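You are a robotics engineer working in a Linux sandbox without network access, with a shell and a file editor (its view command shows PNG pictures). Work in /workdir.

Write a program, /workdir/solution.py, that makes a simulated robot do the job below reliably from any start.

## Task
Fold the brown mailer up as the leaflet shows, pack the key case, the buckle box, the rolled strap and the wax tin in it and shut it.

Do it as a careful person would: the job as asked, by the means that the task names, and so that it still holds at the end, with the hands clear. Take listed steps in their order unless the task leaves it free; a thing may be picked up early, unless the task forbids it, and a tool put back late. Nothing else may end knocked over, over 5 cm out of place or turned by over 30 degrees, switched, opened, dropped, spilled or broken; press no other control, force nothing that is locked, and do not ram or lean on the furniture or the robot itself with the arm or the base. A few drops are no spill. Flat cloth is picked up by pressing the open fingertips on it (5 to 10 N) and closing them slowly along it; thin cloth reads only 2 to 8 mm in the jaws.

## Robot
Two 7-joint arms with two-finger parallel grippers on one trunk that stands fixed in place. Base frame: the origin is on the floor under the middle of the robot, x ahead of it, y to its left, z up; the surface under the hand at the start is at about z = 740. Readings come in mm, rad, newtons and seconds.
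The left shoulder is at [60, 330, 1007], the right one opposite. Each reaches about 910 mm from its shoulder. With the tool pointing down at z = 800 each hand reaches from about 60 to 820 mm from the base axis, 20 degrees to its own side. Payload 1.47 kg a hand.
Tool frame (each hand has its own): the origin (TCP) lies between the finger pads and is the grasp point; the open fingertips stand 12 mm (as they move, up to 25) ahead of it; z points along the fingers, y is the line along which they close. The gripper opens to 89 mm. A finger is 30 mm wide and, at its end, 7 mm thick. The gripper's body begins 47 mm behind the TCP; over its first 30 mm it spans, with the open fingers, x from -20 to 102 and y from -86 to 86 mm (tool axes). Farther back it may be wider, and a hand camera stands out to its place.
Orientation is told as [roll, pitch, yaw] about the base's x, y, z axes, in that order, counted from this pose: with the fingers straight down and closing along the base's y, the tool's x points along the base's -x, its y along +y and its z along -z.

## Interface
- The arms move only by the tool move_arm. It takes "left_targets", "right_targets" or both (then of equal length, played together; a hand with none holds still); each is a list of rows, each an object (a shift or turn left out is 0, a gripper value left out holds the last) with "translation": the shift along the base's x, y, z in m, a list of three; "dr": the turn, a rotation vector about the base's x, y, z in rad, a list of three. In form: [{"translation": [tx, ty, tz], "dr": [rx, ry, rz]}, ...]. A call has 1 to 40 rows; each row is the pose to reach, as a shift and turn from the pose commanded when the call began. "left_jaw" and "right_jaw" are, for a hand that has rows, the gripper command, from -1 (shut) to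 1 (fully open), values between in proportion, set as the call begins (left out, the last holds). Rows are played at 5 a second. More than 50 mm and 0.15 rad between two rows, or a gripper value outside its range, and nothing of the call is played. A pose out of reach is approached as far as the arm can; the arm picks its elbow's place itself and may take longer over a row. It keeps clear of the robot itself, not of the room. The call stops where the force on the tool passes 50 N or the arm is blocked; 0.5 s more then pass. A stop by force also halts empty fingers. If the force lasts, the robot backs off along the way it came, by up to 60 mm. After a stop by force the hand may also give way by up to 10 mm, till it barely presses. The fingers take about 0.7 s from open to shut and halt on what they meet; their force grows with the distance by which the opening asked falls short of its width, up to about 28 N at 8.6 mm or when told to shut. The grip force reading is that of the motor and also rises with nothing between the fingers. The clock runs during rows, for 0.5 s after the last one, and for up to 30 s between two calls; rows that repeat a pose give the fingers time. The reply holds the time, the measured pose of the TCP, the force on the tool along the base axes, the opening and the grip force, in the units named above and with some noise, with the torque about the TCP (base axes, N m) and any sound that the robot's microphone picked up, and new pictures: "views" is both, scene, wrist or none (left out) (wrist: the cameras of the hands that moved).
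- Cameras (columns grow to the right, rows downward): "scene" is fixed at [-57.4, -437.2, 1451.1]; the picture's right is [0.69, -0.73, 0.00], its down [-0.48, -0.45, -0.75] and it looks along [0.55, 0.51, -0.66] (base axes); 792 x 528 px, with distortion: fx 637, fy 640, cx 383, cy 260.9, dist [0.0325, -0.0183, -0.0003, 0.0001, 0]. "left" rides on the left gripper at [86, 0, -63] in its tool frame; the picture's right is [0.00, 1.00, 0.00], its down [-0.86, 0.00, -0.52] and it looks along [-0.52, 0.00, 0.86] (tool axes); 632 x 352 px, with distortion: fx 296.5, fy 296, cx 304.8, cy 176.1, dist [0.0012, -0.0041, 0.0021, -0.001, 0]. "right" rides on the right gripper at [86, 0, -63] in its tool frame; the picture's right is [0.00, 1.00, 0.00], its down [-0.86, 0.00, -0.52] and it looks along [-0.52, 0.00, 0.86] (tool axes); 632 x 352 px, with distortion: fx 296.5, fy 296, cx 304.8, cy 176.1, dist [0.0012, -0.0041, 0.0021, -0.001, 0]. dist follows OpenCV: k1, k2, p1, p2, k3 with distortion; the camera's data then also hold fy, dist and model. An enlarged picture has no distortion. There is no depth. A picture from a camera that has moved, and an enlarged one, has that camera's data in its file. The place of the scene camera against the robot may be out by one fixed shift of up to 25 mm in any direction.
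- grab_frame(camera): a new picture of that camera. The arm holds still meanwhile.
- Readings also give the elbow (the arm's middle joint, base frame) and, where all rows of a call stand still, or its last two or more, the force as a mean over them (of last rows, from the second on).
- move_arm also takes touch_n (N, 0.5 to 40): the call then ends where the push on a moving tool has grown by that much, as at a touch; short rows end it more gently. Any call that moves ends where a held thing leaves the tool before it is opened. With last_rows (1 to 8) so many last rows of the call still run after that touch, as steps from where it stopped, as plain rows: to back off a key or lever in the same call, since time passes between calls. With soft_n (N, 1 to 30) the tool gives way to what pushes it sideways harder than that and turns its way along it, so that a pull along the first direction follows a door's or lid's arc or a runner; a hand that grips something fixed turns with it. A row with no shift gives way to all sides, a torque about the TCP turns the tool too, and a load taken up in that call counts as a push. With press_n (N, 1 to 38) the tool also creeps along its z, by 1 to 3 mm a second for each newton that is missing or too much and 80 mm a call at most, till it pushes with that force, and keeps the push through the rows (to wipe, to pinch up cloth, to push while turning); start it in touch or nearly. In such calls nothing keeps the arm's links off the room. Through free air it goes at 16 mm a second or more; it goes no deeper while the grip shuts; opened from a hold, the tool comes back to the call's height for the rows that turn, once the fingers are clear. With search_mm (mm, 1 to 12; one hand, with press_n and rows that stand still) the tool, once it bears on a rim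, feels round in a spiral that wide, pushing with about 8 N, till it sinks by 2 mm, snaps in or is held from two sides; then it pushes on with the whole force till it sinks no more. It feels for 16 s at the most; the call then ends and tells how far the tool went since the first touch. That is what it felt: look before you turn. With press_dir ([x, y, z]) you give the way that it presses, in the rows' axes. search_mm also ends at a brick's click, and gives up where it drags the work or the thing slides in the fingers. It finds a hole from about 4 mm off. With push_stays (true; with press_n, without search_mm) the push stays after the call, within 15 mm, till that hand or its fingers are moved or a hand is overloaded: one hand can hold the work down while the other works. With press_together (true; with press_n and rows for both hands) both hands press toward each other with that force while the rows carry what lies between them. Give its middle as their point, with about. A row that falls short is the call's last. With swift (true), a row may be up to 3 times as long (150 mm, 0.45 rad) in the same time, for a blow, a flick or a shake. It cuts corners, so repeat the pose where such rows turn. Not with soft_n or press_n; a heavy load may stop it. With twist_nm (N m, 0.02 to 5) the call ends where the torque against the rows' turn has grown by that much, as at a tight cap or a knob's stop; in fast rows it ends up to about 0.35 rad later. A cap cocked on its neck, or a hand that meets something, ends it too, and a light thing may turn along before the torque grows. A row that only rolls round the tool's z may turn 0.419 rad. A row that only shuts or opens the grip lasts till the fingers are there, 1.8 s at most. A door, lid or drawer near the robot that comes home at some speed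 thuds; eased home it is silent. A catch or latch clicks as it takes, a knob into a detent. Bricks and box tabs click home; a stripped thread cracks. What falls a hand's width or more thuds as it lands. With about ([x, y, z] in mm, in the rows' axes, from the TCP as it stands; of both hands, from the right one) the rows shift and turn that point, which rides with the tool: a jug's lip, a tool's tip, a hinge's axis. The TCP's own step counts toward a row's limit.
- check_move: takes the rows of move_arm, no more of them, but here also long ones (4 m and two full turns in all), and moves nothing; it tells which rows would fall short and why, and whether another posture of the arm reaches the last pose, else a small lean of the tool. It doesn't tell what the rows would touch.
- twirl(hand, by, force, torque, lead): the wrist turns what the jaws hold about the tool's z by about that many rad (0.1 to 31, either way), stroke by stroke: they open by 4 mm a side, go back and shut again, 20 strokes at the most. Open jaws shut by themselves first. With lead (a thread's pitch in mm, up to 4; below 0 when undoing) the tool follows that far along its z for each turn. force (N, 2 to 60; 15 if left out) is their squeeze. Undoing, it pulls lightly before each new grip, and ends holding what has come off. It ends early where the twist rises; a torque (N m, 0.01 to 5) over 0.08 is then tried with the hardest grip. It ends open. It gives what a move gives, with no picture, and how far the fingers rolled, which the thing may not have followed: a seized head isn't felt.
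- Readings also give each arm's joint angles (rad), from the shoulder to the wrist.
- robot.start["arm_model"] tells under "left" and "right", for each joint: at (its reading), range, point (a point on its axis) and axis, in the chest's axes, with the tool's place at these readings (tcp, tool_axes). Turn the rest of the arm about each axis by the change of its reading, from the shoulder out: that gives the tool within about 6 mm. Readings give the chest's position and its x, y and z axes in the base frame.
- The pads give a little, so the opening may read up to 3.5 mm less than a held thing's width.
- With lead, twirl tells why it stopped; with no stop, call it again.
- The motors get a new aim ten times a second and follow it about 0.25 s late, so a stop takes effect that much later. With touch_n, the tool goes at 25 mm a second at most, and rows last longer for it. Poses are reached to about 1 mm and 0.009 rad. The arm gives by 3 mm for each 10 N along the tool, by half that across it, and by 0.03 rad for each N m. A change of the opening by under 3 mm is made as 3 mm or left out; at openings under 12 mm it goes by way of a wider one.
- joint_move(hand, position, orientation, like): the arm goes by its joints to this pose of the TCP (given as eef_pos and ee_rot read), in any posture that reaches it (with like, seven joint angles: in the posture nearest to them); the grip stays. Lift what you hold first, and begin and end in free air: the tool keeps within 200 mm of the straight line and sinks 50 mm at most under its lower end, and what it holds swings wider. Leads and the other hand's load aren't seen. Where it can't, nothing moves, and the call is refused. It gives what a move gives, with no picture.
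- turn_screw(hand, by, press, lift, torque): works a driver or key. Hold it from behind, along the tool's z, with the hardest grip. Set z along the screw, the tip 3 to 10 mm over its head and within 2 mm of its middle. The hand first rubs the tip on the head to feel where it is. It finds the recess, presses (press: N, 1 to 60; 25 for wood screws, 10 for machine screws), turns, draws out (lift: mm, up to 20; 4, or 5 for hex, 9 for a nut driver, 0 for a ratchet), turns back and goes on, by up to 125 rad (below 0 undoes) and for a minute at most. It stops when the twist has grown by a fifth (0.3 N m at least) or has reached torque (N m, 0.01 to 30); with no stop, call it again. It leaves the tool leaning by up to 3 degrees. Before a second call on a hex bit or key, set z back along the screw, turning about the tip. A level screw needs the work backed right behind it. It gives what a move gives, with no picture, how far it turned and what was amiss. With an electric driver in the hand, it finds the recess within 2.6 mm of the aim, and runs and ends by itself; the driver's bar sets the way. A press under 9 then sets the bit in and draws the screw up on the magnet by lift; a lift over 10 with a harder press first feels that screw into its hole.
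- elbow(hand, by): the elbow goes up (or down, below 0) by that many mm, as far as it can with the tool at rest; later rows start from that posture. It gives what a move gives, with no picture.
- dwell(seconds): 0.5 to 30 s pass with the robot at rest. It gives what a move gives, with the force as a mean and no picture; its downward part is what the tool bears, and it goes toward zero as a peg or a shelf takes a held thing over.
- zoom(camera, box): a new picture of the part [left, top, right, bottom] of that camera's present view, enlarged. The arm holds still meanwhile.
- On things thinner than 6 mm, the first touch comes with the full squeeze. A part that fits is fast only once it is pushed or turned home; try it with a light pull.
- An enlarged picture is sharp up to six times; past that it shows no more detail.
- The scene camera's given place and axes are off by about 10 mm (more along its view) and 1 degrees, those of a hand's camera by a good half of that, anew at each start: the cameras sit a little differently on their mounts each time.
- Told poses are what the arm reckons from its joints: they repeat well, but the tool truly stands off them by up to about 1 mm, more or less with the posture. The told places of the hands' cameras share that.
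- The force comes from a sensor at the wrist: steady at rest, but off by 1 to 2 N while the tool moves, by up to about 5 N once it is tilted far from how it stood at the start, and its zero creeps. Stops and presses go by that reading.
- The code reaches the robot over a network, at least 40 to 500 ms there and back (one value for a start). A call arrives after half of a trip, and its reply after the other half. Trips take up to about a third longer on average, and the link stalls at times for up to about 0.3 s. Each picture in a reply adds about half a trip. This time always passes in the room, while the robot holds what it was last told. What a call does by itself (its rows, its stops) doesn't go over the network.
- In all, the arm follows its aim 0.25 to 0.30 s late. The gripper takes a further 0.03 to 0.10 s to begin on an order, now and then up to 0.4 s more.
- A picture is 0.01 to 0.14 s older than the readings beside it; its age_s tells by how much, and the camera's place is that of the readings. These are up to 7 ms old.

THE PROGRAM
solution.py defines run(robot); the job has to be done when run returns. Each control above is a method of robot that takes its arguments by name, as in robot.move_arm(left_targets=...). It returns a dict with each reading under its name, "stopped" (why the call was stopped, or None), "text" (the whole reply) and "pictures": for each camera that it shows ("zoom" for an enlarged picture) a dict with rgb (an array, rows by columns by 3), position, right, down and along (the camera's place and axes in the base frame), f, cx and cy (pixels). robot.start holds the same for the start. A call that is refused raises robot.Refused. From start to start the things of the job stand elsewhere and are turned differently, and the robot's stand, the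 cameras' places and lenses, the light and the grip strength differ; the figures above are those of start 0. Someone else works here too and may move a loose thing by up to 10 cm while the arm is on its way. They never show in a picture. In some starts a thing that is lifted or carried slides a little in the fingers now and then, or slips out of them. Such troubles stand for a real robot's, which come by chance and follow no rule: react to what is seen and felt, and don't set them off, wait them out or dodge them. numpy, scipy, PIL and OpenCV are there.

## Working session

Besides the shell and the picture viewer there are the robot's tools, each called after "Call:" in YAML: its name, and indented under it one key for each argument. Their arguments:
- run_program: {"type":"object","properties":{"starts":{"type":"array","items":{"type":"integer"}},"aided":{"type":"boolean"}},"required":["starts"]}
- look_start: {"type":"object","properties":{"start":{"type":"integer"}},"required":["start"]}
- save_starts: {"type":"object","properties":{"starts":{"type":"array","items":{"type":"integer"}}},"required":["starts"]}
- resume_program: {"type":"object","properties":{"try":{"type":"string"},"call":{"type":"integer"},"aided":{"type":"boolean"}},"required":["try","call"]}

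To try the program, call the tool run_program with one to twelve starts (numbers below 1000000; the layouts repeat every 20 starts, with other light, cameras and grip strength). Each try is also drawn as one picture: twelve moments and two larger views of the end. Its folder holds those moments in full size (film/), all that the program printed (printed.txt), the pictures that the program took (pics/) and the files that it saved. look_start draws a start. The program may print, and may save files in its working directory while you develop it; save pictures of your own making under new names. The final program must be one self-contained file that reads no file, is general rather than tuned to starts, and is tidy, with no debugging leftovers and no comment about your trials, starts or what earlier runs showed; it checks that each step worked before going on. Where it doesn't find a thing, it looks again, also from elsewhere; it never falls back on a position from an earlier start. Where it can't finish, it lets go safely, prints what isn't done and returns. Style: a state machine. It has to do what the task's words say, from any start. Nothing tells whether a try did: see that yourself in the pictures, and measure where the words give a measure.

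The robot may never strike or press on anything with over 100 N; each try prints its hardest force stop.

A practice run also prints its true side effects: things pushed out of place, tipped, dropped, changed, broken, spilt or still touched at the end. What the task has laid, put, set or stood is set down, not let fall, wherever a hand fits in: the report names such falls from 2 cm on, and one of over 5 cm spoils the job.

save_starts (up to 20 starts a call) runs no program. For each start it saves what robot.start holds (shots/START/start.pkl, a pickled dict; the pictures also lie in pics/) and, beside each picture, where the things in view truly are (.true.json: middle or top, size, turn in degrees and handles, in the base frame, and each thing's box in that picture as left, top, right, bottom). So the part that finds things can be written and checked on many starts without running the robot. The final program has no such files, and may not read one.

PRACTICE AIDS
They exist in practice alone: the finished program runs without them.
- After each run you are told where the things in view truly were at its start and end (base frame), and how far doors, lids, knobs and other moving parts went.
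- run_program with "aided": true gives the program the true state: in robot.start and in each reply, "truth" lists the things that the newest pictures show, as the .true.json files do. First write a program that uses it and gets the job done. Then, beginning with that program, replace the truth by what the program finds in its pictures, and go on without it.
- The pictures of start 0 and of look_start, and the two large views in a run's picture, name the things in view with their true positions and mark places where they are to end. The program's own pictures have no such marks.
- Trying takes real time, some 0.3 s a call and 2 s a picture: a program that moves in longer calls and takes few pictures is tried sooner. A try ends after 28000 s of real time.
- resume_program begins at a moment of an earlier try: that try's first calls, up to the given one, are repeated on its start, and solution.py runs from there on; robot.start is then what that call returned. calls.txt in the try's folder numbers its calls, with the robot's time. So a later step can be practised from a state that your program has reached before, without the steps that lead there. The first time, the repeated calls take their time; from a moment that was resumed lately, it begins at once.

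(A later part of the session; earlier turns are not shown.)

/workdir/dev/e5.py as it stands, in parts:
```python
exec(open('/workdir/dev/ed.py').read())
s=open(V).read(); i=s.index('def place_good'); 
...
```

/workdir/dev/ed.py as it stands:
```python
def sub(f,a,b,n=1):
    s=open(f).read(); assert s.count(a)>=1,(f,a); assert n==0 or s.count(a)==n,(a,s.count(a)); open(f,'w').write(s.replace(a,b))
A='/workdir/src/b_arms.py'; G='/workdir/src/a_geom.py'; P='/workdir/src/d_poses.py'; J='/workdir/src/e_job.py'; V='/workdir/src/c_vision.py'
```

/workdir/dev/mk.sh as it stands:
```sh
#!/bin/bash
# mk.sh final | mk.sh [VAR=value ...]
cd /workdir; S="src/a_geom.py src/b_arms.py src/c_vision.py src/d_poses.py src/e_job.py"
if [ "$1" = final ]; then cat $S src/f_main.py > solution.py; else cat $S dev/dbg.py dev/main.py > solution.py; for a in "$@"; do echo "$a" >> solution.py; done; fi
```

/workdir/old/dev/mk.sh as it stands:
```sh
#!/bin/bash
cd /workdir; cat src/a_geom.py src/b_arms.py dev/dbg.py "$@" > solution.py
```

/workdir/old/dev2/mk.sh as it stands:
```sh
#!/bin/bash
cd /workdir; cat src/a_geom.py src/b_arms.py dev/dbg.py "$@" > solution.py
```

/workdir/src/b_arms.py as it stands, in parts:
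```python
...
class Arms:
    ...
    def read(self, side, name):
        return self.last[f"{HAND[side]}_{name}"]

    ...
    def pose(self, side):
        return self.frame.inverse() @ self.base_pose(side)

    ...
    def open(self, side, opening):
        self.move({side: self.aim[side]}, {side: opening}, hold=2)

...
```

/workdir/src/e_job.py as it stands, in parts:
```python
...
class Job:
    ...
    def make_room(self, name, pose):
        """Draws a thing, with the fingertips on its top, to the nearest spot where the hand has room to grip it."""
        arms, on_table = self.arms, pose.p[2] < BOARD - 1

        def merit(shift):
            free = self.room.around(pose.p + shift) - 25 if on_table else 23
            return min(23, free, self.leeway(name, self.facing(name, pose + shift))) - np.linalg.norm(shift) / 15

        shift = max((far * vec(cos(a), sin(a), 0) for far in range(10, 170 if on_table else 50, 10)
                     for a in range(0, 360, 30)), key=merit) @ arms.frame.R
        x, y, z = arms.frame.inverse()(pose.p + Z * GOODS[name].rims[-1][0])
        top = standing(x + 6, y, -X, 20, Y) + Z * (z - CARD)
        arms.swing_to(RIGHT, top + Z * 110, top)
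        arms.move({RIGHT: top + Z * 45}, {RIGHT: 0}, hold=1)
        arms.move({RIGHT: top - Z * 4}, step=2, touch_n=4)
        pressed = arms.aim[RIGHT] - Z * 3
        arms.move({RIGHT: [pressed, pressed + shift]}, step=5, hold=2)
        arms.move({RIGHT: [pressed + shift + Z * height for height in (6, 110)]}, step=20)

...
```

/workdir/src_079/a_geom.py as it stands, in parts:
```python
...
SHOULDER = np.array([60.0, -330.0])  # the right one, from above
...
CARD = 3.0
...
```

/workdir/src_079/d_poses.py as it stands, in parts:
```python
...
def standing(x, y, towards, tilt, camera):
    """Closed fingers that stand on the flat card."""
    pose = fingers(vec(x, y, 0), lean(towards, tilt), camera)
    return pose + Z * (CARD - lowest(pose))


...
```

```bash
cd /workdir; python3 - <<'E'
exec(open('/workdir/dev/ed.py').read())
sub(J, """        top = standing(x + 6, y, -X, 20, Y) + Z * (z - CARD)
""", """        tilt = np.interp(np.linalg.norm(pose.p[:2] - SHOULDER), [380, 560], [0, 20])  # upright near the shoulder
        top = standing(x + 0.3 * tilt, y, -X, tilt, Y) + Z * (z - CARD)
""")
E
cat dev/main.py; dev/mk.sh; for l in 0 15; do OMP_NUM_THREADS=1 timeout 500 python3 dev/fake.py $l 2>&1 | tail -5; done
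```

```text
GUIDE=False; RESUME=None; STOP=None; GIVEUP=3
class Quit(Exception): pass
class DevJob(Job):
    def __init__(s,robot):
        Job.__init__(s,robot); robot.job=s; s.looks=[]; s.snaps=[]; s.troubles=0; s.shot=[]
    def snap(s):
        P=lambda p:(p.p.tolist(),p.R.tolist())
        return dict(n=s.robot.n,tag=s.robot.tag,mounts={k:v.tolist() for k,v in s.mounts.items()},mailer=s.mailer and (s.mailer.place.tolist(),{k:float(v) for k,v in s.mailer.angles.items()}),unseen={k:float(v) for k,v in s.unseen.items()},
            places=[s.places[id(k)].tolist() if id(k) in s.places else None for k in (FOR_WALLS,FOR_SIDES,FOR_LID)],goods={k:P(v) for k,v in s.goods.items()},packed=sorted(s.packed),checked=sorted(s.checked),board=list(map(float,s.look_at)),clicks=s.arms.clicks,rise={k:float(v) for k,v in s.arms.rise.items()})
    def restore(s,d):
        s.mounts={k:np.array(v) for k,v in d['mounts'].items()}; s.adopt(Mailer(*d['mailer'])); s.unseen=d['unseen']; s.places={id(k):np.array(v) for k,v in zip((FOR_WALLS,FOR_SIDES,FOR_LID),d['places']) if v}
        s.goods={k:Pose(v[0],np.array(v[1])) for k,v in d['goods'].items()}; s.packed=set(d['packed']); s.checked=set(d['checked']); s.look_at=np.array(d['board']); s.arms.clicks=d.get('clicks',2*sum(s.mailer.angles[k+' inner']>85 for k in HAND.values()))
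        s.arms.rise=d.get('rise',s.arms.rise); [s.arms.settle(k) for k in HAND]
        s.room=Room.__new__(Room); s.room.clear,s.room.inland,s.room.free=[cv2.resize(np.array(a,np.float32),TableMap.SHAPE[::-1]) for a in d['room']]
    def save(s):
        s.robot.dump(); pickle.dump(dict(looks=s.looks,snaps=s.snaps,room=s.room and (s.room.clear,s.room.inland,s.room.free*1.0)),open('looks.pkl','wb'))
    def wrap(s,name,f):
        def g():
            s.robot.tag=name; s.snaps.append(s.snap()); s.save(); trace(f'== {name} at call {s.robot.n} t{s.robot.t:.0f}')
            if name==STOP or s.troubles>=GIVEUP: raise Quit()
            try: f()
            except (Trouble,s.robot.Refused) as e: s.troubles+=1; trace('!! ',repr(e)); print(f'[{s.robot.n}] ',end=''); raise
        return g
    def states(s): return {k:(s.wrap(k,f),met) for k,(f,met) in Job.states(s).items()}
    def recover(s): s.wrap('recover',lambda:Job.recover(s))()
    def view(s,name):
        v=Job.view(s,name); v.n=s.robot.n; s.shot.append((s.robot.n,name)); s.lastviews=(getattr(s,'lastviews',[])+[v])[-2:]
        s.looks.append(dict(kind='view',n=s.robot.n,name=name,tag=s.robot.tag,things=dict(s.robot.things),held=s.held,mount=v.mount,tool=(s.arms.base_pose(RIGHT).p,s.arms.base_pose(RIGHT).R)))
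        return v
    def judged(s,f,kind,views=None):
        r=s.robot; before=s.mailer; unseen=dict(s.unseen); s.shot=[(v.n,v.name) for v in views or []]; t=time.process_time(); err=None
        try: f()
        except Trouble as e: err=e
        dt=time.process_time()-t; m=s.mailer
        s.looks.append(dict(kind=kind,shots=list(s.shot),tag=r.tag,before=before and (before.place,before.angles),unseen=unseen,after=m and (m.place,m.angles),truth=r.box and (r.place(),dict(r.ang)),mounts=dict(s.mounts),err=str(err)))
        if m is not None:
            msg=f'   {kind} {m.place} misfit {m.misfit(views or s.lastviews):.3f} {dt:.1f}s'
            if r.box:
                d=m.place-r.place(); bad={abbr(k):(round(v),round(r.ang[k])) for k,v in m.angles.items() if abs(v-r.ang.get(k,v))>4}
                msg+=f' err {d} {bad or ""}'
                if GUIDE and (err or np.abs(d[:2]).max()>2.5 or abs(d[2])>1.2):
                    msg+=f' GUIDED {err}'; print(r.n,r.tag,msg); s.adopt(Mailer(r.place(),{**m.angles,**r.ang})); s.unseen={}; err=None
            trace(msg)
        if err: raise err
    def look(s,views): s.judged(lambda:Job.look(s,views),'look',views)
    def measure(s): s.judged(lambda:Job.measure(s),'measure')
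    def survey(s): s.judged(lambda:Job.survey(s),'survey')
    def goal_frame(s,st):
        r=Job.goal_frame(s,st); trace('   goal',r[0]); return r
_fg=fit_good
def fit_good(good,views,guess,*a):
    p,sh=_fg(good,views,guess,*a); name=[k for k,g in GOODS.items() if g.colour is good.colour][0]; t=SPY.things.get(name)
    if a and a[0] in((4,0,4,0),(8,8,0,4)) or a and a[0]==(4,4,0,4) and views[0].camera.p[2]<1050: trace(f'   good {name} {p.p} {p.yaw:.1f} share {sh:.2f} moved {p.p-guess.p}',*(['err',p(Z*good.rims[-1][0]/2)-t['centre'],'%.1f'%((p.yaw-t['yaw']+90)%180-90)] if t else []))
    return p,sh
def run(robot):
    global SPY
    robot=SPY=Spy(robot,RESUME['n'] if RESUME else 0); job=DevJob(robot)
    if RESUME: job.restore(RESUME)
    try: job.run()
    except Quit: pass
    finally:
        job.save(); print('end',robot.tag,'call',robot.n,'t',round(robot.t),'shorts',robot.shorts,'rise',{k:round(float(v),1) for k,v in job.arms.rise.items()})
end check the box call 511 t 1018 shorts [] rise {1: 0.0, -1: 0.0}
left min [-0.9, -0.8, -0.6, 1.3, -0.8, -0.1, -1.8] max [0.8, 0.8, 1.3, 3.1, 1.7, 1.5, 2.3]
right min [-0.2, -0.4, -1.2, 1.1, -0.8, -0.4, -2.9] max [1.9, 1.0, 0.5, 2.8, 1.4, 1.8, 2.6]
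end check the box call 511 t 1028 shorts [] rise {1: 0.0, -1: 0.0}
left min [-0.9, -0.9, -0.6, 1.3, -0.8, -0.1, -1.6] max [0.8, 0.8, 1.3, 3.1, 1.7, 1.5, 2.3]
right min [-0.1, -0.7, -1.2, 1.1, -1.0, -0.4, -3.0] max [1.9, 1.0, 0.4, 3.0, 1.4, 1.8, 2.6]
```

```bash
cd /workdir; dev/mk.sh GIVEUP=6; tail -3 solution.py
```

```text
    finally:
        job.save(); print('end',robot.tag,'call',robot.n,'t',round(robot.t),'shorts',robot.shorts,'rise',{k:round(float(v),1) for k,v in job.arms.rise.items()})
GIVEUP=6
```

Call:
run_program:
  starts: [135,136,68,72]
  aided: true

```text
start 135: the program ran to its end; ended at 1047 s after 545 calls; force stops 0; side effects: none; picture: runs/090_start135/film.png
truly, at the start (base frame, mm): brown mailer middle [317.0, 176.0, 741.0], turned -93.0 degrees; key case middle [453.0, -264.0, 758.0], turned -162.0 degrees; brown mailer inside top [321.0, 176.0, 743.0], turned -93.0 degrees; buckle box middle [427.0, -176.0, 759.0], turned -162.0 degrees; rolled strap middle [335.0, -205.0, 759.0], turned -162.0 degrees; wax tin middle [357.0, -294.0, 758.0], turned -162.0 degrees; brown mailer right lid wing middle [501.0, 50.0, 741.0], turned to 0.0 degrees (shut 90.0, open 0.0); brown mailer right back ear middle [403.0, 42.0, 741.0], turned to 0.0 degrees (shut 90.0, open 0.0); brown mailer lid middle [506.0, 165.0, 741.0], turned to -0.0 degrees (shut 90.0, open 0.0); brown mailer back wall middle [413.0, 171.0, 741.0], turned to -0.0 degrees (shut 90.0, open 0.0); brown mailer right outer wall middle [309.0, 41.0, 741.0], turned to 0.0 degrees (shut 90.0, open 0.0); brown mailer tuck flap middle [596.0, 160.0, 741.0], turned to -0.0 degrees (shut 90.0, open 0.0); brown mailer right wall top middle [307.0, 7.0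, 741.0], turned to 0.0 degrees (shut 90.0, open 0.0); brown mailer right inner wall middle [305.0, -28.0, 741.0], turned to 0.0 degrees (shut 90.0, open 0.0); brown mailer left lid wing middle [514.0, 280.0, 741.0], turned to 0.0 degrees (shut 90.0, open 0.0); brown mailer left back ear middle [419.0, 299.0, 741.0], turned to 0.0 degrees (shut 90.0, open 0.0)
truly, at the end (base frame, mm): brown mailer left wall top middle [453.0, 237.0, 804.0], turned to 90.6 degrees (shut 90.0, open 0.0); brown mailer right wall top middle [530.0, 52.0, 805.0], turned to 89.2 degrees (shut 90.0, open 0.0); brown mailer left lid wing middle [456.0, 230.0, 779.0], turned to 89.0 degrees (shut 90.0, open 0.0); brown mailer right lid wing middle [527.0, 59.0, 779.0], turned to 89.0 degrees (shut 90.0, open 0.0); brown mailer left outer wall middle [452.0, 240.0, 773.0], turned to 89.6 degrees (shut 90.0, open 0.0); brown mailer right outer wall middle [531.0, 49.0, 773.0], turned to 89.6 degrees (shut 90.0, open 0.0); brown mailer left inner wall middle [455.0, 234.0, 773.0], turned to 88.8 degrees (shut 90.0, open 0.0); brown mailer right inner wall middle [529.0, 56.0, 774.0], turned to 90.1 degrees (shut 90.0, open 0.0); brown mailer lid middle [492.0, 145.0, 802.0], turned to 90.9 degrees (shut 90.0, open 0.0); brown mailer front wall middle [432.0, 120.0, 773.0], turned to 89.2 degrees (shut 90.0, open 0.0); brown mailer tuck flap middle [435.0, 121.0, 772.0], turned to 88.7 degrees (shut 90.0, open 0.0); brown mailer back wall middle [550.0, 169.0, 773.0], turned to 91.2 degrees (shut 90.0, open 0.0); spares board middle [396.0, -227.0, 744.0], turned -162.0 degrees; mailer leaflet middle [866.0, 198.0, 873.0], turned -78.0 degrees
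truly, parts that move: brown mailer right lid wing turns from 90 (shut) to 0 (open) degrees: 0 at the start, 0 to 100.9 on the way, 89 at the end; brown mailer right back ear turns from 90 (shut) to 0 (open) degrees: 0 at the start, -0.8 to 137.3 on the way, 89.6 at the end; brown mailer lid turns from 90 (shut) to 0 (open) degrees: -0 at the start, -17.3 to 90.9 on the way, 90.9 at the end; brown mailer back wall turns from 90 (shut) to 0 (open) degrees: -0 at the start, -0 to 99.6 on the way, 91.2 at the end; brown mailer right outer wall turns from 90 (shut) to 0 (open) degrees: 0 at the start, 0 to 90.4 on the way, 89.6 at the end; brown mailer tuck flap turns from 90 (shut) to 0 (open) degrees: -0 at the start, -1.5 to 112.5 on the way, 88.7 at the end; brown mailer right wall top turns from 90 (shut) to 0 (open) degrees: 0 at the start, -0.7 to 99.6 on the way, 89.2 at the end; brown mailer right inner wall turns from 90 (shut) to 0 (open) degrees: 0 at the start, -0.2 to 108.6 on the way, 90.1 at the end
end check the box call 545 t 1047 shorts [] rise {1: 0.3, -1: 2.3}

start 136: the program ran to its end; ended at 1155 s after 565 calls; force stops 0; side effects: none; picture: runs/090_start136/film.png
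truly, at the start (base frame, mm): brown mailer middle [445.0, 118.0, 741.0], turned -111.0 degrees; key case middle [446.0, -235.0, 758.0], turned -85.0 degrees; brown mailer inside top [449.0, 116.0, 743.0], turned -111.0 degrees; buckle box middle [354.0, -242.0, 759.0], turned -85.0 degrees; rolled strap middle [364.0, -339.0, 759.0], turned -85.0 degrees; wax tin middle [456.0, -336.0, 758.0], turned -85.0 degrees; brown mailer right back ear middle [488.0, -36.0, 741.0], turned to 0.0 degrees (shut 90.0, open 0.0); brown mailer right outer wall middle [397.0, -9.0, 741.0], turned to 0.0 degrees (shut 90.0, open 0.0); brown mailer back wall middle [534.0, 84.0, 741.0], turned to -0.0 degrees (shut 90.0, open 0.0); spares board middle [398.0, -283.0, 744.0], turned -85.0 degrees; brown mailer right wall top middle [385.0, -41.0, 741.0], turned to 0.0 degrees (shut 90.0, open 0.0); brown mailer right inner wall middle [373.0, -73.0, 741.0], turned to 0.0 degrees (shut 90.0, open 0.0); brown mailer right lid wing middle [583.0, -58.0, 741.0], turned to 0.0 degrees (shut 90.0, open 0.0); brown mailer right front ear middle [311.0, 31.0, 741.0], turned to -0.0 degrees (shut 90.0, open 0.0); brown mailer lid middle [622.0, 51.0, 741.0], turned to 0.0 degrees (shut 90.0, open 0.0); brown mailer front wall middle [356.0, 151.0, 741.0], turned to 0.0 degrees (shut 90.0, open 0.0)
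truly, at the end (base frame, mm): brown mailer right wall top middle [532.0, 54.0, 804.0], turned to 91.5 degrees (shut 90.0, open 0.0); brown mailer left wall top middle [455.0, 239.0, 804.0], turned to 90.7 degrees (shut 90.0, open 0.0); brown mailer right lid wing middle [529.0, 62.0, 779.0], turned to 89.0 degrees (shut 90.0, open 0.0); brown mailer left lid wing middle [457.0, 232.0, 779.0], turned to 89.0 degrees (shut 90.0, open 0.0); brown mailer right outer wall middle [533.0, 51.0, 773.0], turned to 89.6 degrees (shut 90.0, open 0.0); brown mailer left outer wall middle [453.0, 242.0, 773.0], turned to 89.6 degrees (shut 90.0, open 0.0); brown mailer right inner wall middle [530.0, 58.0, 773.0], turned to 87.9 degrees (shut 90.0, open 0.0); brown mailer left inner wall middle [456.0, 236.0, 773.0], turned to 88.6 degrees (shut 90.0, open 0.0); brown mailer lid middle [493.0, 147.0, 802.0], turned to 90.9 degrees (shut 90.0, open 0.0); brown mailer front wall middle [434.0, 122.0, 773.0], turned to 89.1 degrees (shut 90.0, open 0.0); brown mailer tuck flap middle [437.0, 123.0, 772.0], turned to 88.7 degrees (shut 90.0, open 0.0); brown mailer back wall middle [552.0, 171.0, 773.0], turned to 91.2 degrees (shut 90.0, open 0.0); spares board middle [398.0, -283.0, 744.0], turned -85.0 degrees
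truly, parts that move: brown mailer right back ear turns from 90 (shut) to 0 (open) degrees: 0 at the start, 0 to 138 on the way, 89.6 at the end; brown mailer right outer wall turns from 90 (shut) to 0 (open) degrees: 0 at the start, 0 to 90.4 on the way, 89.6 at the end; brown mailer back wall turns from 90 (shut) to 0 (open) degrees: -0 at the start, -0 to 95.6 on the way, 91.2 at the end; brown mailer right wall top turns from 90 (shut) to 0 (open) degrees: 0 at the start, -0.7 to 99.6 on the way, 91.5 at the end; brown mailer right inner wall turns from 90 (shut) to 0 (open) degrees: 0 at the start, -0.1 to 108 on the way, 87.9 at the end; brown mailer right lid wing turns from 90 (shut) to 0 (open) degrees: 0 at the start, 0 to 99.8 on the way, 89 at the end; brown mailer right front ear turns from 90 (shut) to 0 (open) degrees: -0 at the start, -38.3 to 139.3 on the way, 89.6 at the end; brown mailer lid turns from 90 (shut) to 0 (open) degrees: 0 at the start, -19.5 to 90.9 on the way, 90.9 at the end
end check the box call 565 t 1154 shorts [] rise {1: 0.3, -1: 0.3}

start 68: the program ran to its end; ended at 1141 s after 543 calls; force stops 0; side effects: none; picture: runs/090_start68/film.png
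truly, at the start (base frame, mm): brown mailer middle [403.0, 235.0, 741.0], turned -115.0 degrees; key case middle [460.0, -157.0, 758.0], turned -87.0 degrees; brown mailer inside top [407.0, 233.0, 743.0], turned -115.0 degrees; buckle box middle [368.0, -159.0, 759.0], turned -87.0 degrees; rolled strap middle [372.0, -256.0, 759.0], turned -87.0 degrees; wax tin middle [465.0, -258.0, 758.0], turned -87.0 degrees; brown mailer back wall middle [490.0, 195.0, 741.0], turned to -0.0 degrees (shut 90.0, open 0.0); brown mailer right back ear middle [434.0, 79.0, 741.0], turned to 0.0 degrees (shut 90.0, open 0.0); brown mailer right outer wall middle [346.0, 113.0, 741.0], turned to 0.0 degrees (shut 90.0, open 0.0); brown mailer right wall top middle [331.0, 81.0, 741.0], turned to 0.0 degrees (shut 90.0, open 0.0); brown mailer right lid wing middle [527.0, 50.0, 741.0], turned to 0.0 degrees (shut 90.0, open 0.0); brown mailer lid middle [575.0, 155.0, 741.0], turned to 0.0 degrees (shut 90.0, open 0.0); brown mailer right inner wall middle [317.0, 50.0, 741.0], turned to 0.0 degrees (shut 90.0, open 0.0); spares board middle [410.0, -202.0, 744.0], turned -87.0 degrees; brown mailer front wall middle [317.0, 275.0, 741.0], turned to 0.0 degrees (shut 90.0, open 0.0); brown mailer right front ear middle [263.0, 158.0, 741.0], turned to -0.0 degrees (shut 90.0, open 0.0)
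truly, at the end (base frame, mm): brown mailer left wall top middle [454.0, 238.0, 804.0], turned to 91.2 degrees (shut 90.0, open 0.0); brown mailer right wall top middle [532.0, 54.0, 804.0], turned to 92.3 degrees (shut 90.0, open 0.0); brown mailer left lid wing middle [457.0, 231.0, 779.0], turned to 89.0 degrees (shut 90.0, open 0.0); brown mailer right lid wing middle [529.0, 61.0, 779.0], turned to 89.0 degrees (shut 90.0, open 0.0); brown mailer left outer wall middle [453.0, 242.0, 773.0], turned to 89.6 degrees (shut 90.0, open 0.0); brown mailer right outer wall middle [533.0, 51.0, 773.0], turned to 89.6 degrees (shut 90.0, open 0.0); brown mailer left inner wall middle [456.0, 235.0, 773.0], turned to 88.1 degrees (shut 90.0, open 0.0); brown mailer right inner wall middle [530.0, 57.0, 773.0], turned to 87.0 degrees (shut 90.0, open 0.0); brown mailer lid middle [493.0, 146.0, 802.0], turned to 90.9 degrees (shut 90.0, open 0.0); brown mailer front wall middle [434.0, 121.0, 773.0], turned to 89.2 degrees (shut 90.0, open 0.0); brown mailer tuck flap middle [436.0, 122.0, 772.0], turned to 88.7 degrees (shut 90.0, open 0.0); brown mailer back wall middle [551.0, 171.0, 773.0], turned to 91.2 degrees (shut 90.0, open 0.0); spares board middle [410.0, -202.0, 744.0], turned -87.0 degrees
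truly, parts that move: brown mailer back wall turns from 90 (shut) to 0 (open) degrees: -0 at the start, -0 to 102 on the way, 91.2 at the end; brown mailer right back ear turns from 90 (shut) to 0 (open) degrees: 0 at the start, -1.6 to 137.5 on the way, 89.6 at the end; brown mailer right outer wall turns from 90 (shut) to 0 (open) degrees: 0 at the start, 0 to 90.4 on the way, 89.6 at the end; brown mailer right wall top turns from 90 (shut) to 0 (open) degrees: 0 at the start, -0.7 to 99.7 on the way, 92.3 at the end; brown mailer right lid wing turns from 90 (shut) to 0 (open) degrees: 0 at the start, 0 to 99.7 on the way, 89 at the end; brown mailer lid turns from 90 (shut) to 0 (open) degrees: 0 at the start, -18.4 to 90.9 on the way, 90.9 at the end; brown mailer right inner wall turns from 90 (shut) to 0 (open) degrees: 0 at the start, 0 to 108.7 on the way, 87 at the end; brown mailer front wall turns from 90 (shut) to 0 (open) degrees: 0 at the start, 0 to 150.1 on the way, 89.2 at the end
end check the box call 543 t 1141 shorts [] rise {1: 0.2, -1: 1.5}

start 72: the program ran to its end; ended at 1144 s after 578 calls; force stops 0; side effects: none; picture: runs/090_start72/film.png
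truly, at the start (base frame, mm): brown mailer middle [392.0, 213.0, 741.0], turned -108.0 degrees; key case middle [374.0, -121.0, 758.0], turned -13.0 degrees; brown mailer inside top [395.0, 212.0, 743.0], turned -108.0 degrees; buckle box middle [351.0, -210.0, 759.0], turned -13.0 degrees; rolled strap middle [446.0, -231.0, 759.0], turned -13.0 degrees; wax tin middle [472.0, -143.0, 758.0], turned -13.0 degrees; brown mailer back wall middle [483.0, 184.0, 741.0], turned to -0.0 degrees (shut 90.0, open 0.0); brown mailer left back ear middle [520.0, 307.0, 741.0], turned to 0.0 degrees (shut 90.0, open 0.0); spares board middle [404.0, -181.0, 744.0], turned -13.0 degrees; brown mailer left outer wall middle [433.0, 342.0, 741.0], turned to 0.0 degrees (shut 90.0, open 0.0); brown mailer lid middle [572.0, 156.0, 741.0], turned to 0.0 degrees (shut 90.0, open 0.0); brown mailer front wall middle [301.0, 242.0, 741.0], turned to 0.0 degrees (shut 90.0, open 0.0); brown mailer left wall top middle [443.0, 375.0, 741.0], turned to 0.0 degrees (shut 90.0, open 0.0); brown mailer right back ear middle [442.0, 62.0, 741.0], turned to 0.0 degrees (shut 90.0, open 0.0); brown mailer left lid wing middle [608.0, 265.0, 741.0], turned to 0.0 degrees (shut 90.0, open 0.0); brown mailer right outer wall middle [351.0, 85.0, 741.0], turned to 0.0 degrees (shut 90.0, open 0.0)
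truly, at the end (base frame, mm): brown mailer right wall top middle [530.0, 50.0, 805.0], turned to 88.5 degrees (shut 90.0, open 0.0); brown mailer left wall top middle [451.0, 235.0, 805.0], turned to 89.6 degrees (shut 90.0, open 0.0); brown mailer right lid wing middle [526.0, 57.0, 779.0], turned to 89.0 degrees (shut 90.0, open 0.0); brown mailer right outer wall middle [531.0, 47.0, 773.0], turned to 89.6 degrees (shut 90.0, open 0.0); brown mailer left lid wing middle [454.0, 227.0, 779.0], turned to 89.0 degrees (shut 90.0, open 0.0); brown mailer right inner wall middle [528.0, 54.0, 774.0], turned to 90.9 degrees (shut 90.0, open 0.0); brown mailer left outer wall middle [450.0, 238.0, 773.0], turned to 89.6 degrees (shut 90.0, open 0.0); brown mailer left inner wall middle [453.0, 231.0, 774.0], turned to 89.7 degrees (shut 90.0, open 0.0); brown mailer lid middle [491.0, 143.0, 802.0], turned to 90.9 degrees (shut 90.0, open 0.0); brown mailer front wall middle [431.0, 117.0, 773.0], turned to 89.1 degrees (shut 90.0, open 0.0); brown mailer tuck flap middle [434.0, 118.0, 772.0], turned to 88.7 degrees (shut 90.0, open 0.0); brown mailer back wall middle [549.0, 167.0, 773.0], turned to 91.2 degrees (shut 90.0, open 0.0); spares board middle [404.0, -181.0, 744.0], turned -13.0 degrees
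truly, parts that move: brown mailer back wall turns from 90 (shut) to 0 (open) degrees: -0 at the start, -0 to 101.6 on the way, 91.2 at the end; brown mailer left back ear turns from 90 (shut) to 0 (open) degrees: 0 at the start, -1.4 to 136.4 on the way, 89.6 at the end; brown mailer left outer wall turns from 90 (shut) to 0 (open) degrees: 0 at the start, -0.2 to 91.5 on the way, 89.6 at the end; brown mailer lid turns from 90 (shut) to 0 (open) degrees: 0 at the start, -19.2 to 90.9 on the way, 90.9 at the end; brown mailer front wall turns from 90 (shut) to 0 (open) degrees: 0 at the start, 0 to 150.9 on the way, 89.1 at the end; brown mailer left wall top turns from 90 (shut) to 0 (open) degrees: 0 at the start, 0 to 98 on the way, 89.6 at the end; brown mailer right back ear turns from 90 (shut) to 0 (open) degrees: 0 at the start, -1.7 to 138.5 on the way, 89.6 at the end; brown mailer left lid wing turns from 90 (shut) to 0 (open) degrees: 0 at the start, -0.5 to 100.4 on the way, 89 at the end
[246] lift the right side: the finger slipped off the edge
end check the box call 578 t 1144 shorts [] rise {1: 0.1, -1: -1.1}
```

```bash
cd /workdir; dev/mk.sh final; python3 -m pyflakes solution.py 2>&1 | head; awk 'length>120' solution.py | head; wc solution.py; cp solution.py cand_091.py; rm -rf src_091; cp -r src src_091
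```

```text
python3.13: No module named pyflakes
 1661 10489 84438 solution.py
```

Call:
run_program:
  starts: [146,147,148,149,150,151,152,153,154,155,156,157]

```text
start 146: the program ran to its end; ended at 1202 s after 544 calls; force stops 0; side effects: none; picture: runs/091_start146/film.png
truly, at the start (base frame, mm): brown mailer middle [449.0, 151.0, 741.0], turned -97.0 degrees; key case middle [635.0, -285.0, 758.0], turned -171.0 degrees; brown mailer inside top [453.0, 150.0, 743.0], turned -97.0 degrees; buckle box middle [623.0, -194.0, 759.0], turned -171.0 degrees; rolled strap middle [527.0, -209.0, 759.0], turned -171.0 degrees; wax tin middle [535.0, -301.0, 758.0], turned -171.0 degrees; brown mailer right outer wall middle [433.0, 17.0, 741.0], turned to 0.0 degrees (shut 90.0, open 0.0); brown mailer back wall middle [544.0, 140.0, 741.0], turned to -0.0 degrees (shut 90.0, open 0.0); brown mailer front wall middle [354.0, 162.0, 741.0], turned to 0.0 degrees (shut 90.0, open 0.0); brown mailer right back ear middle [527.0, 12.0, 741.0], turned to 0.0 degrees (shut 90.0, open 0.0); brown mailer right wall top middle [429.0, -18.0, 741.0], turned to 0.0 degrees (shut 90.0, open 0.0); brown mailer right front ear middle [340.0, 34.0, 741.0], turned to -0.0 degrees (shut 90.0, open 0.0); brown mailer right inner wall middle [425.0, -52.0, 741.0], turned to 0.0 degrees (shut 90.0, open 0.0); brown mailer left outer wall middle [465.0, 285.0, 741.0], turned to 0.0 degrees (shut 90.0, open 0.0); brown mailer lid middle [637.0, 129.0, 741.0], turned to 0.0 degrees (shut 90.0, open 0.0); brown mailer left back ear middle [557.0, 267.0, 741.0], turned to 0.0 degrees (shut 90.0, open 0.0)
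truly, at the end (base frame, mm): brown mailer left wall top middle [455.0, 237.0, 804.0], turned to 91.6 degrees (shut 90.0, open 0.0); brown mailer right wall top middle [532.0, 52.0, 805.0], turned to 88.8 degrees (shut 90.0, open 0.0); brown mailer left lid wing middle [458.0, 230.0, 779.0], turned to 89.0 degrees (shut 90.0, open 0.0); brown mailer right lid wing middle [529.0, 59.0, 779.0], turned to 89.0 degrees (shut 90.0, open 0.0); brown mailer left outer wall middle [454.0, 240.0, 773.0], turned to 89.6 degrees (shut 90.0, open 0.0); brown mailer right outer wall middle [534.0, 49.0, 773.0], turned to 89.6 degrees (shut 90.0, open 0.0); brown mailer left inner wall middle [457.0, 234.0, 773.0], turned to 87.7 degrees (shut 90.0, open 0.0); brown mailer right inner wall middle [531.0, 56.0, 774.0], turned to 90.5 degrees (shut 90.0, open 0.0); brown mailer lid middle [494.0, 145.0, 802.0], turned to 90.9 degrees (shut 90.0, open 0.0); brown mailer front wall middle [434.0, 120.0, 773.0], turned to 89.2 degrees (shut 90.0, open 0.0); brown mailer tuck flap middle [437.0, 121.0, 772.0], turned to 88.7 degrees (shut 90.0, open 0.0); brown mailer back wall middle [552.0, 169.0, 773.0], turned to 91.2 degrees (shut 90.0, open 0.0); spares board middle [584.0, -241.0, 744.0], turned -171.0 degrees
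truly, parts that move: brown mailer right outer wall turns from 90 (shut) to 0 (open) degrees: 0 at the start, 0 to 90.4 on the way, 89.6 at the end; brown mailer back wall turns from 90 (shut) to 0 (open) degrees: -0 at the start, -0 to 97.6 on the way, 91.2 at the end; brown mailer front wall turns from 90 (shut) to 0 (open) degrees: 0 at the start, 0 to 150.4 on the way, 89.2 at the end; brown mailer right back ear turns from 90 (shut) to 0 (open) degrees: 0 at the start, -0.1 to 138.3 on the way, 89.6 at the end; brown mailer right wall top turns from 90 (shut) to 0 (open) degrees: 0 at the start, -0.7 to 99.4 on the way, 88.8 at the end; brown mailer right front ear turns from 90 (shut) to 0 (open) degrees: -0 at the start, -36.1 to 139.9 on the way, 89.6 at the end; brown mailer right inner wall turns from 90 (shut) to 0 (open) degrees: 0 at the start, 0 to 110 on the way, 90.5 at the end; brown mailer left outer wall turns from 90 (shut) to 0 (open) degrees: 0 at the start, -0.2 to 92 on the way, 89.6 at the end

start 147: the program ran to its end; ended at 1307 s after 543 calls; force stops 0; side effects: none; picture: runs/091_start147/film.png
truly, at the start (base frame, mm): brown mailer middle [381.0, 316.0, 741.0], turned -76.0 degrees; key case middle [564.0, -195.0, 758.0], turned -159.0 degrees; brown mailer inside top [385.0, 317.0, 743.0], turned -76.0 degrees; buckle box middle [533.0, -109.0, 759.0], turned -159.0 degrees; rolled strap middle [442.0, -143.0, 759.0], turned -159.0 degrees; wax tin middle [470.0, -231.0, 758.0], turned -159.0 degrees; brown mailer back wall middle [474.0, 338.0, 741.0], turned to -0.0 degrees (shut 90.0, open 0.0); brown mailer right back ear middle [503.0, 213.0, 741.0], turned to 0.0 degrees (shut 90.0, open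 0.0); brown mailer right outer wall middle [413.0, 185.0, 741.0], turned to 0.0 degrees (shut 90.0, open 0.0); brown mailer right wall top middle [421.0, 151.0, 741.0], turned to 0.0 degrees (shut 90.0, open 0.0); brown mailer front wall middle [288.0, 293.0, 741.0], turned to 0.0 degrees (shut 90.0, open 0.0); brown mailer lid middle [565.0, 361.0, 741.0], turned to 0.0 degrees (shut 90.0, open 0.0); spares board middle [505.0, -162.0, 744.0], turned -159.0 degrees; brown mailer right front ear middle [320.0, 169.0, 741.0], turned to -0.0 degrees (shut 90.0, open 0.0); brown mailer right inner wall middle [429.0, 117.0, 741.0], turned to 0.0 degrees (shut 90.0, open 0.0); brown mailer right lid wing middle [593.0, 249.0, 741.0], turned to 0.0 degrees (shut 90.0, open 0.0)
truly, at the end (base frame, mm): brown mailer right wall top middle [530.0, 51.0, 805.0], turned to 85.7 degrees (shut 90.0, open 0.0); brown mailer left wall top middle [453.0, 236.0, 804.0], turned to 90.5 degrees (shut 90.0, open 0.0); brown mailer right lid wing middle [527.0, 58.0, 779.0], turned to 89.0 degrees (shut 90.0, open 0.0); brown mailer left lid wing middle [456.0, 229.0, 779.0], turned to 89.0 degrees (shut 90.0, open 0.0); brown mailer right outer wall middle [532.0, 48.0, 773.0], turned to 89.6 degrees (shut 90.0, open 0.0); brown mailer left outer wall middle [452.0, 239.0, 773.0], turned to 89.6 degrees (shut 90.0, open 0.0); brown mailer right inner wall middle [529.0, 55.0, 774.0], turned to 93.6 degrees (shut 90.0, open 0.0); brown mailer left inner wall middle [455.0, 233.0, 773.0], turned to 88.9 degrees (shut 90.0, open 0.0); brown mailer lid middle [492.0, 144.0, 802.0], turned to 90.8 degrees (shut 90.0, open 0.0); spares board middle [505.0, -162.0, 744.0], turned -159.0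 degrees; brown mailer front wall middle [432.0, 119.0, 773.0], turned to 89.2 degrees (shut 90.0, open 0.0); brown mailer tuck flap middle [435.0, 120.0, 772.0], turned to 88.8 degrees (shut 90.0, open 0.0); brown mailer back wall middle [550.0, 168.0, 773.0], turned to 91.2 degrees (shut 90.0, open 0.0)
truly, parts that move: brown mailer back wall turns from 90 (shut) to 0 (open) degrees: -0 at the start, -0 to 98.4 on the way, 91.2 at the end; brown mailer right back ear turns from 90 (shut) to 0 (open) degrees: 0 at the start, -0.1 to 137.6 on the way, 89.6 at the end; brown mailer right outer wall turns from 90 (shut) to 0 (open) degrees: 0 at the start, 0 to 90.4 on the way, 89.6 at the end; brown mailer right wall top turns from 90 (shut) to 0 (open) degrees: 0 at the start, -0.7 to 99.1 on the way, 85.7 at the end; brown mailer front wall turns from 90 (shut) to 0 (open) degrees: 0 at the start, 0 to 149.9 on the way, 89.2 at the end; brown mailer lid turns from 90 (shut) to 0 (open) degrees: 0 at the start, -17.7 to 90.8 on the way, 90.8 at the end; brown mailer right front ear turns from 90 (shut) to 0 (open) degrees: -0 at the start, -34.3 to 139.7 on the way, 89.6 at the end; brown mailer right inner wall turns from 90 (shut) to 0 (open) degrees: 0 at the start, 0 to 108.7 on the way, 93.6 at the end

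start 148: the program ran to its end; ended at 1253 s after 556 calls; force stops 0; side effects: none; picture: runs/091_start148/film.png
truly, at the start (base frame, mm): brown mailer middle [403.0, 235.0, 741.0], turned -115.0 degrees; key case middle [460.0, -157.0, 758.0], turned -87.0 degrees; brown mailer inside top [407.0, 233.0, 743.0], turned -115.0 degrees; buckle box middle [368.0, -159.0, 759.0], turned -87.0 degrees; rolled strap middle [372.0, -256.0, 759.0], turned -87.0 degrees; wax tin middle [465.0, -258.0, 758.0], turned -87.0 degrees; brown mailer back wall middle [490.0, 195.0, 741.0], turned to -0.0 degrees (shut 90.0, open 0.0); brown mailer right outer wall middle [346.0, 113.0, 741.0], turned to 0.0 degrees (shut 90.0, open 0.0); brown mailer right back ear middle [434.0, 79.0, 741.0], turned to 0.0 degrees (shut 90.0, open 0.0); brown mailer front wall middle [317.0, 275.0, 741.0], turned to 0.0 degrees (shut 90.0, open 0.0); brown mailer right wall top middle [331.0, 81.0, 741.0], turned to 0.0 degrees (shut 90.0, open 0.0); spares board middle [410.0, -202.0, 744.0], turned -87.0 degrees; brown mailer right front ear middle [263.0, 158.0, 741.0], turned to -0.0 degrees (shut 90.0, open 0.0); brown mailer left outer wall middle [460.0, 357.0, 741.0], turned to 0.0 degrees (shut 90.0, open 0.0); brown mailer lid middle [575.0, 155.0, 741.0], turned to 0.0 degrees (shut 90.0, open 0.0); brown mailer left back ear middle [543.0, 312.0, 741.0], turned to 0.0 degrees (shut 90.0, open 0.0)
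truly, at the end (base frame, mm): brown mailer right wall top middle [531.0, 53.0, 805.0], turned to 86.0 degrees (shut 90.0, open 0.0); brown mailer left wall top middle [450.0, 236.0, 804.0], turned to 90.6 degrees (shut 90.0, open 0.0); brown mailer right lid wing middle [528.0, 60.0, 779.0], turned to 89.0 degrees (shut 90.0, open 0.0); brown mailer left lid wing middle [453.0, 229.0, 779.0], turned to 89.0 degrees (shut 90.0, open 0.0); brown mailer right outer wall middle [533.0, 50.0, 773.0], turned to 89.6 degrees (shut 90.0, open 0.0); brown mailer left outer wall middle [449.0, 239.0, 773.0], turned to 89.6 degrees (shut 90.0, open 0.0); brown mailer right inner wall middle [530.0, 57.0, 774.0], turned to 93.4 degrees (shut 90.0, open 0.0); brown mailer left inner wall middle [452.0, 233.0, 773.0], turned to 88.8 degrees (shut 90.0, open 0.0); brown mailer lid middle [491.0, 145.0, 802.0], turned to 90.6 degrees (shut 90.0, open 0.0); brown mailer tuck flap middle [435.0, 120.0, 772.0], turned to 89.0 degrees (shut 90.0, open 0.0); brown mailer front wall middle [432.0, 119.0, 773.0], turned to 89.1 degrees (shut 90.0, open 0.0); brown mailer back wall middle [549.0, 170.0, 773.0], turned to 91.2 degrees (shut 90.0, open 0.0); spares board middle [410.0, -202.0, 744.0], turned -87.0 degrees
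truly, parts that move: brown mailer back wall turns from 90 (shut) to 0 (open) degrees: -0 at the start, -0 to 100.2 on the way, 91.2 at the end; brown mailer right outer wall turns from 90 (shut) to 0 (open) degrees: 0 at the start, 0 to 90.4 on the way, 89.6 at the end; brown mailer right back ear turns from 90 (shut) to 0 (open) degrees: 0 at the start, -0.9 to 137.9 on the way, 89.6 at the end; brown mailer front wall turns from 90 (shut) to 0 (open) degrees: 0 at the start, 0 to 150.1 on the way, 89.1 at the end; brown mailer right wall top turns from 90 (shut) to 0 (open) degrees: 0 at the start, -0.7 to 99.3 on the way, 86 at the end; brown mailer right front ear turns from 90 (shut) to 0 (open) degrees: -0 at the start, -35 to 140.2 on the way, 89.6 at the end; brown mailer left outer wall turns from 90 (shut) to 0 (open) degrees: 0 at the start, -0.2 to 91.3 on the way, 89.6 at the end; brown mailer lid turns from 90 (shut) to 0 (open) degrees: 0 at the start, -17.4 to 90.6 on the way, 90.6 at the end

start 149: the program ran to its end; ended at 1044 s after 531 calls; force stops 1, the hardest at 50 N; side effects: none; picture: runs/091_start149/film.png
truly, at the start (base frame, mm): brown mailer middle [350.0, 283.0, 741.0], turned -58.0 degrees; key case middle [510.0, -146.0, 758.0], turned -135.0 degrees; brown mailer inside top [353.0, 285.0, 743.0], turned -58.0 degrees; buckle box middle [447.0, -79.0, 759.0], turned -135.0 degrees; rolled strap middle [378.0, -147.0, 759.0], turned -135.0 degrees; wax tin middle [439.0, -217.0, 758.0], turned -135.0 degrees; brown mailer right outer wall middle [422.0, 169.0, 741.0], turned to 0.0 degrees (shut 90.0, open 0.0); spares board middle [443.0, -139.0, 744.0], turned -135.0 degrees; brown mailer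 back wall middle [431.0, 334.0, 741.0], turned to -0.0 degrees (shut 90.0, open 0.0); brown mailer right back ear middle [498.0, 225.0, 741.0], turned to 0.0 degrees (shut 90.0, open 0.0); brown mailer right wall top middle [441.0, 140.0, 741.0], turned to 0.0 degrees (shut 90.0, open 0.0); brown mailer front wall middle [269.0, 232.0, 741.0], turned to 0.0 degrees (shut 90.0, open 0.0); brown mailer right front ear middle [339.0, 124.0, 741.0], turned to -0.0 degrees (shut 90.0, open 0.0); brown mailer right inner wall middle [459.0, 111.0, 741.0], turned to 0.0 degrees (shut 90.0, open 0.0); brown mailer lid middle [510.0, 385.0, 741.0], turned to -0.0 degrees (shut 90.0, open 0.0); brown mailer right lid wing middle [573.0, 288.0, 741.0], turned to 0.0 degrees (shut 90.0, open 0.0)
truly, at the end (base frame, mm): brown mailer right wall top middle [532.0, 55.0, 804.0], turned to 91.2 degrees (shut 90.0, open 0.0); brown mailer left wall top middle [452.0, 238.0, 805.0], turned to 87.1 degrees (shut 90.0, open 0.0); brown mailer right lid wing middle [529.0, 62.0, 779.0], turned to 89.0 degrees (shut 90.0, open 0.0); brown mailer left lid wing middle [455.0, 231.0, 779.0], turned to 89.0 degrees (shut 90.0, open 0.0); brown mailer right outer wall middle [533.0, 52.0, 773.0], turned to 89.6 degrees (shut 90.0, open 0.0); brown mailer left outer wall middle [450.0, 241.0, 773.0], turned to 89.6 degrees (shut 90.0, open 0.0); brown mailer right inner wall middle [530.0, 58.0, 773.0], turned to 88.1 degrees (shut 90.0, open 0.0); brown mailer left inner wall middle [453.0, 235.0, 774.0], turned to 92.3 degrees (shut 90.0, open 0.0); brown mailer lid middle [492.0, 147.0, 802.0], turned to 90.8 degrees (shut 90.0, open 0.0); brown mailer front wall middle [433.0, 121.0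, 773.0], turned to 89.2 degrees (shut 90.0, open 0.0); brown mailer tuck flap middle [436.0, 122.0, 772.0], turned to 88.8 degrees (shut 90.0, open 0.0); brown mailer back wall middle [550.0, 172.0, 773.0], turned to 91.2 degrees (shut 90.0, open 0.0); spares board middle [443.0, -139.0, 744.0], turned -135.0 degrees
truly, parts that move: brown mailer right outer wall turns from 90 (shut) to 0 (open) degrees: 0 at the start, -0.1 to 90.4 on the way, 89.6 at the end; brown mailer back wall turns from 90 (shut) to 0 (open) degrees: -0 at the start, -0 to 101.4 on the way, 91.2 at the end; brown mailer right back ear turns from 90 (shut) to 0 (open) degrees: 0 at the start, -1.6 to 137.7 on the way, 89.6 at the end; brown mailer right wall top turns from 90 (shut) to 0 (open) degrees: 0 at the start, -0.7 to 99.6 on the way, 91.2 at the end; brown mailer front wall turns from 90 (shut) to 0 (open) degrees: 0 at the start, 0 to 150.2 on the way, 89.2 at the end; brown mailer right front ear turns from 90 (shut) to 0 (open) degrees: -0 at the start, -35.5 to 139.3 on the way, 89.6 at the end; brown mailer right inner wall turns from 90 (shut) to 0 (open) degrees: 0 at the start, -0.3 to 108.6 on the way, 88.1 at the end; brown mailer lid turns from 90 (shut) to 0 (open) degrees: -0 at the start, -2 to 90.8 on the way, 90.8 at the end

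start 150: the program ran to its end; ended at 1222 s after 548 calls; force stops 0; side effects: none; picture: runs/091_start150/film.png
truly, at the start (base frame, mm): brown mailer middle [382.0, 216.0, 741.0], turned -94.0 degrees; key case middle [482.0, -222.0, 758.0], turned 96.0 degrees; brown mailer inside top [386.0, 216.0, 743.0], turned -94.0 degrees; buckle box middle [574.0, -214.0, 759.0], turned 96.0 degrees; rolled strap middle [563.0, -118.0, 759.0], turned 96.0 degrees; wax tin middle [471.0, -122.0, 758.0], turned 96.0 degrees; brown mailer back wall middle [477.0, 210.0, 741.0], turned to -0.0 degrees (shut 90.0, open 0.0); brown mailer left back ear middle [484.0, 338.0, 741.0], turned to 0.0 degrees (shut 90.0, open 0.0); brown mailer lid middle [571.0, 204.0, 741.0], turned to 0.0 degrees (shut 90.0, open 0.0); brown mailer left lid wing middle [580.0, 319.0, 741.0], turned to 0.0 degrees (shut 90.0, open 0.0); brown mailer left outer wall middle [391.0, 351.0, 741.0], turned to 0.0 degrees (shut 90.0, open 0.0); brown mailer left wall top middle [393.0, 385.0, 741.0], turned to 0.0 degrees (shut 90.0, open 0.0); brown mailer right back ear middle [467.0, 81.0, 741.0], turned to 0.0 degrees (shut 90.0, open 0.0); brown mailer right lid wing middle [565.0, 88.0, 741.0], turned to 0.0 degrees (shut 90.0, open 0.0); brown mailer left inner wall middle [395.0, 420.0, 741.0], turned to 0.0 degrees (shut 90.0, open 0.0); brown mailer front wall middle [287.0, 222.0, 741.0], turned to 0.0 degrees (shut 90.0, open 0.0)
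truly, at the end (base frame, mm): brown mailer left wall top middle [452.0, 239.0, 805.0], turned to 89.6 degrees (shut 90.0, open 0.0); brown mailer right wall top middle [528.0, 54.0, 804.0], turned to 90.9 degrees (shut 90.0, open 0.0); brown mailer left lid wing middle [455.0, 232.0, 779.0], turned to 89.0 degrees (shut 90.0, open 0.0); brown mailer right lid wing middle [525.0, 61.0, 779.0], turned to 89.0 degrees (shut 90.0, open 0.0); brown mailer left outer wall middle [450.0, 242.0, 773.0], turned to 89.6 degrees (shut 90.0, open 0.0); brown mailer right outer wall middle [529.0, 50.0, 773.0], turned to 89.6 degrees (shut 90.0, open 0.0); brown mailer left inner wall middle [453.0, 235.0, 774.0], turned to 89.7 degrees (shut 90.0, open 0.0); brown mailer right inner wall middle [527.0, 57.0, 773.0], turned to 88.5 degrees (shut 90.0, open 0.0); brown mailer lid middle [490.0, 146.0, 802.0], turned to 90.9 degrees (shut 90.0, open 0.0); brown mailer front wall middle [430.0, 122.0, 773.0], turned to 89.2 degrees (shut 90.0, open 0.0); brown mailer tuck flap middle [433.0, 123.0, 772.0], turned to 88.7 degrees (shut 90.0, open 0.0); spares board middle [529.0, -174.0, 744.0], turned 96.0 degrees; brown mailer back wall middle [548.0, 170.0, 773.0], turned to 91.2 degrees (shut 90.0, open 0.0); mailer leaflet middle [849.0, 174.0, 873.0], turned -77.0 degrees
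truly, parts that move: brown mailer back wall turns from 90 (shut) to 0 (open) degrees: -0 at the start, -0 to 100 on the way, 91.2 at the end; brown mailer left back ear turns from 90 (shut) to 0 (open) degrees: 0 at the start, -0.8 to 139.7 on the way, 89.6 at the end; brown mailer lid turns from 90 (shut) to 0 (open) degrees: 0 at the start, -17.8 to 90.9 on the way, 90.9 at the end; brown mailer left lid wing turns from 90 (shut) to 0 (open) degrees: 0 at the start, 0 to 100.6 on the way, 89 at the end; brown mailer left outer wall turns from 90 (shut) to 0 (open) degrees: 0 at the start, -0.2 to 91.4 on the way, 89.6 at the end; brown mailer left wall top turns from 90 (shut) to 0 (open) degrees: 0 at the start, 0 to 98.2 on the way, 89.6 at the end; brown mailer right back ear turns from 90 (shut) to 0 (open) degrees: 0 at the start, -0.8 to 139 on the way, 89.6 at the end; brown mailer right lid wing turns from 90 (shut) to 0 (open) degrees: 0 at the start, -0.3 to 100.1 on the way, 89 at the end

start 151: the program ran to its end; ended at 1229 s after 580 calls; force stops 0; side effects: none; picture: runs/091_start151/film.png
truly, at the start (base frame, mm): brown mailer middle [425.0, 232.0, 741.0], turned -107.0 degrees; key case middle [456.0, -230.0, 758.0], turned 82.0 degrees; brown mailer inside top [428.0, 231.0, 743.0], turned -107.0 degrees; buckle box middle [547.0, -245.0, 759.0], turned 82.0 degrees; rolled strap middle [560.0, -149.0, 759.0], turned 82.0 degrees; wax tin middle [470.0, -130.0, 758.0], turned 82.0 degrees; spares board middle [513.0, -195.0, 744.0], turned 82.0 degrees; brown mailer right outer wall middle [384.0, 103.0, 741.0], turned to 0.0 degrees (shut 90.0, open 0.0); brown mailer right back ear middle [476.0, 81.0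, 741.0], turned to 0.0 degrees (shut 90.0, open 0.0); brown mailer back wall middle [516.0, 203.0, 741.0], turned to -0.0 degrees (shut 90.0, open 0.0); brown mailer right wall top middle [374.0, 70.0, 741.0], turned to 0.0 degrees (shut 90.0, open 0.0); brown mailer right inner wall middle [363.0, 37.0, 741.0], turned to 0.0 degrees (shut 90.0, open 0.0); brown mailer right front ear middle [296.0, 138.0, 741.0], turned to -0.0 degrees (shut 90.0, open 0.0); brown mailer right lid wing middle [572.0, 65.0, 741.0], turned to 0.0 degrees (shut 90.0, open 0.0); brown mailer front wall middle [334.0, 261.0, 741.0], turned to 0.0 degrees (shut 90.0, open 0.0); brown mailer lid middle [605.0, 175.0, 741.0], turned to -0.0 degrees (shut 90.0, open 0.0)
truly, at the end (base frame, mm): brown mailer left wall top middle [456.0, 238.0, 804.0], turned to 90.7 degrees (shut 90.0, open 0.0); brown mailer right wall top middle [531.0, 52.0, 805.0], turned to 83.4 degrees (shut 90.0, open 0.0); brown mailer left lid wing middle [458.0, 230.0, 779.0], turned to 89.0 degrees (shut 90.0, open 0.0); brown mailer right lid wing middle [528.0, 59.0, 779.0], turned to 89.0 degrees (shut 90.0, open 0.0); brown mailer left outer wall middle [454.0, 241.0, 773.0], turned to 89.6 degrees (shut 90.0, open 0.0); brown mailer right outer wall middle [532.0, 49.0, 773.0], turned to 89.6 degrees (shut 90.0, open 0.0); brown mailer left inner wall middle [457.0, 234.0, 773.0], turned to 88.6 degrees (shut 90.0, open 0.0); brown mailer right inner wall middle [530.0, 56.0, 774.0], turned to 95.9 degrees (shut 90.0, open 0.0); brown mailer lid middle [494.0, 145.0, 803.0], turned to 90.3 degrees (shut 90.0, open 0.0); brown mailer tuck flap middle [436.0, 122.0, 773.0], turned to 89.3 degrees (shut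 90.0, open 0.0); brown mailer front wall middle [434.0, 121.0, 773.0], turned to 89.1 degrees (shut 90.0, open 0.0); brown mailer back wall middle [552.0, 169.0, 773.0], turned to 91.2 degrees (shut 90.0, open 0.0); spares board middle [513.0, -195.0, 744.0], turned 82.0 degrees
truly, parts that move: brown mailer right outer wall turns from 90 (shut) to 0 (open) degrees: 0 at the start, 0 to 90.4 on the way, 89.6 at the end; brown mailer right back ear turns from 90 (shut) to 0 (open) degrees: 0 at the start, 0 to 138.1 on the way, 89.6 at the end; brown mailer back wall turns from 90 (shut) to 0 (open) degrees: -0 at the start, -0 to 95 on the way, 91.2 at the end; brown mailer right wall top turns from 90 (shut) to 0 (open) degrees: 0 at the start, -0.7 to 99.3 on the way, 83.4 at the end; brown mailer right inner wall turns from 90 (shut) to 0 (open) degrees: 0 at the start, -0.1 to 108.7 on the way, 95.9 at the end; brown mailer right front ear turns from 90 (shut) to 0 (open) degrees: -0 at the start, -38 to 139.6 on the way, 89.6 at the end; brown mailer right lid wing turns from 90 (shut) to 0 (open) degrees: 0 at the start, 0 to 100.3 on the way, 89 at the end; brown mailer front wall turns from 90 (shut) to 0 (open) degrees: 0 at the start, 0 to 150.8 on the way, 89.1 at the end
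lift the right side: the finger slipped off the edge

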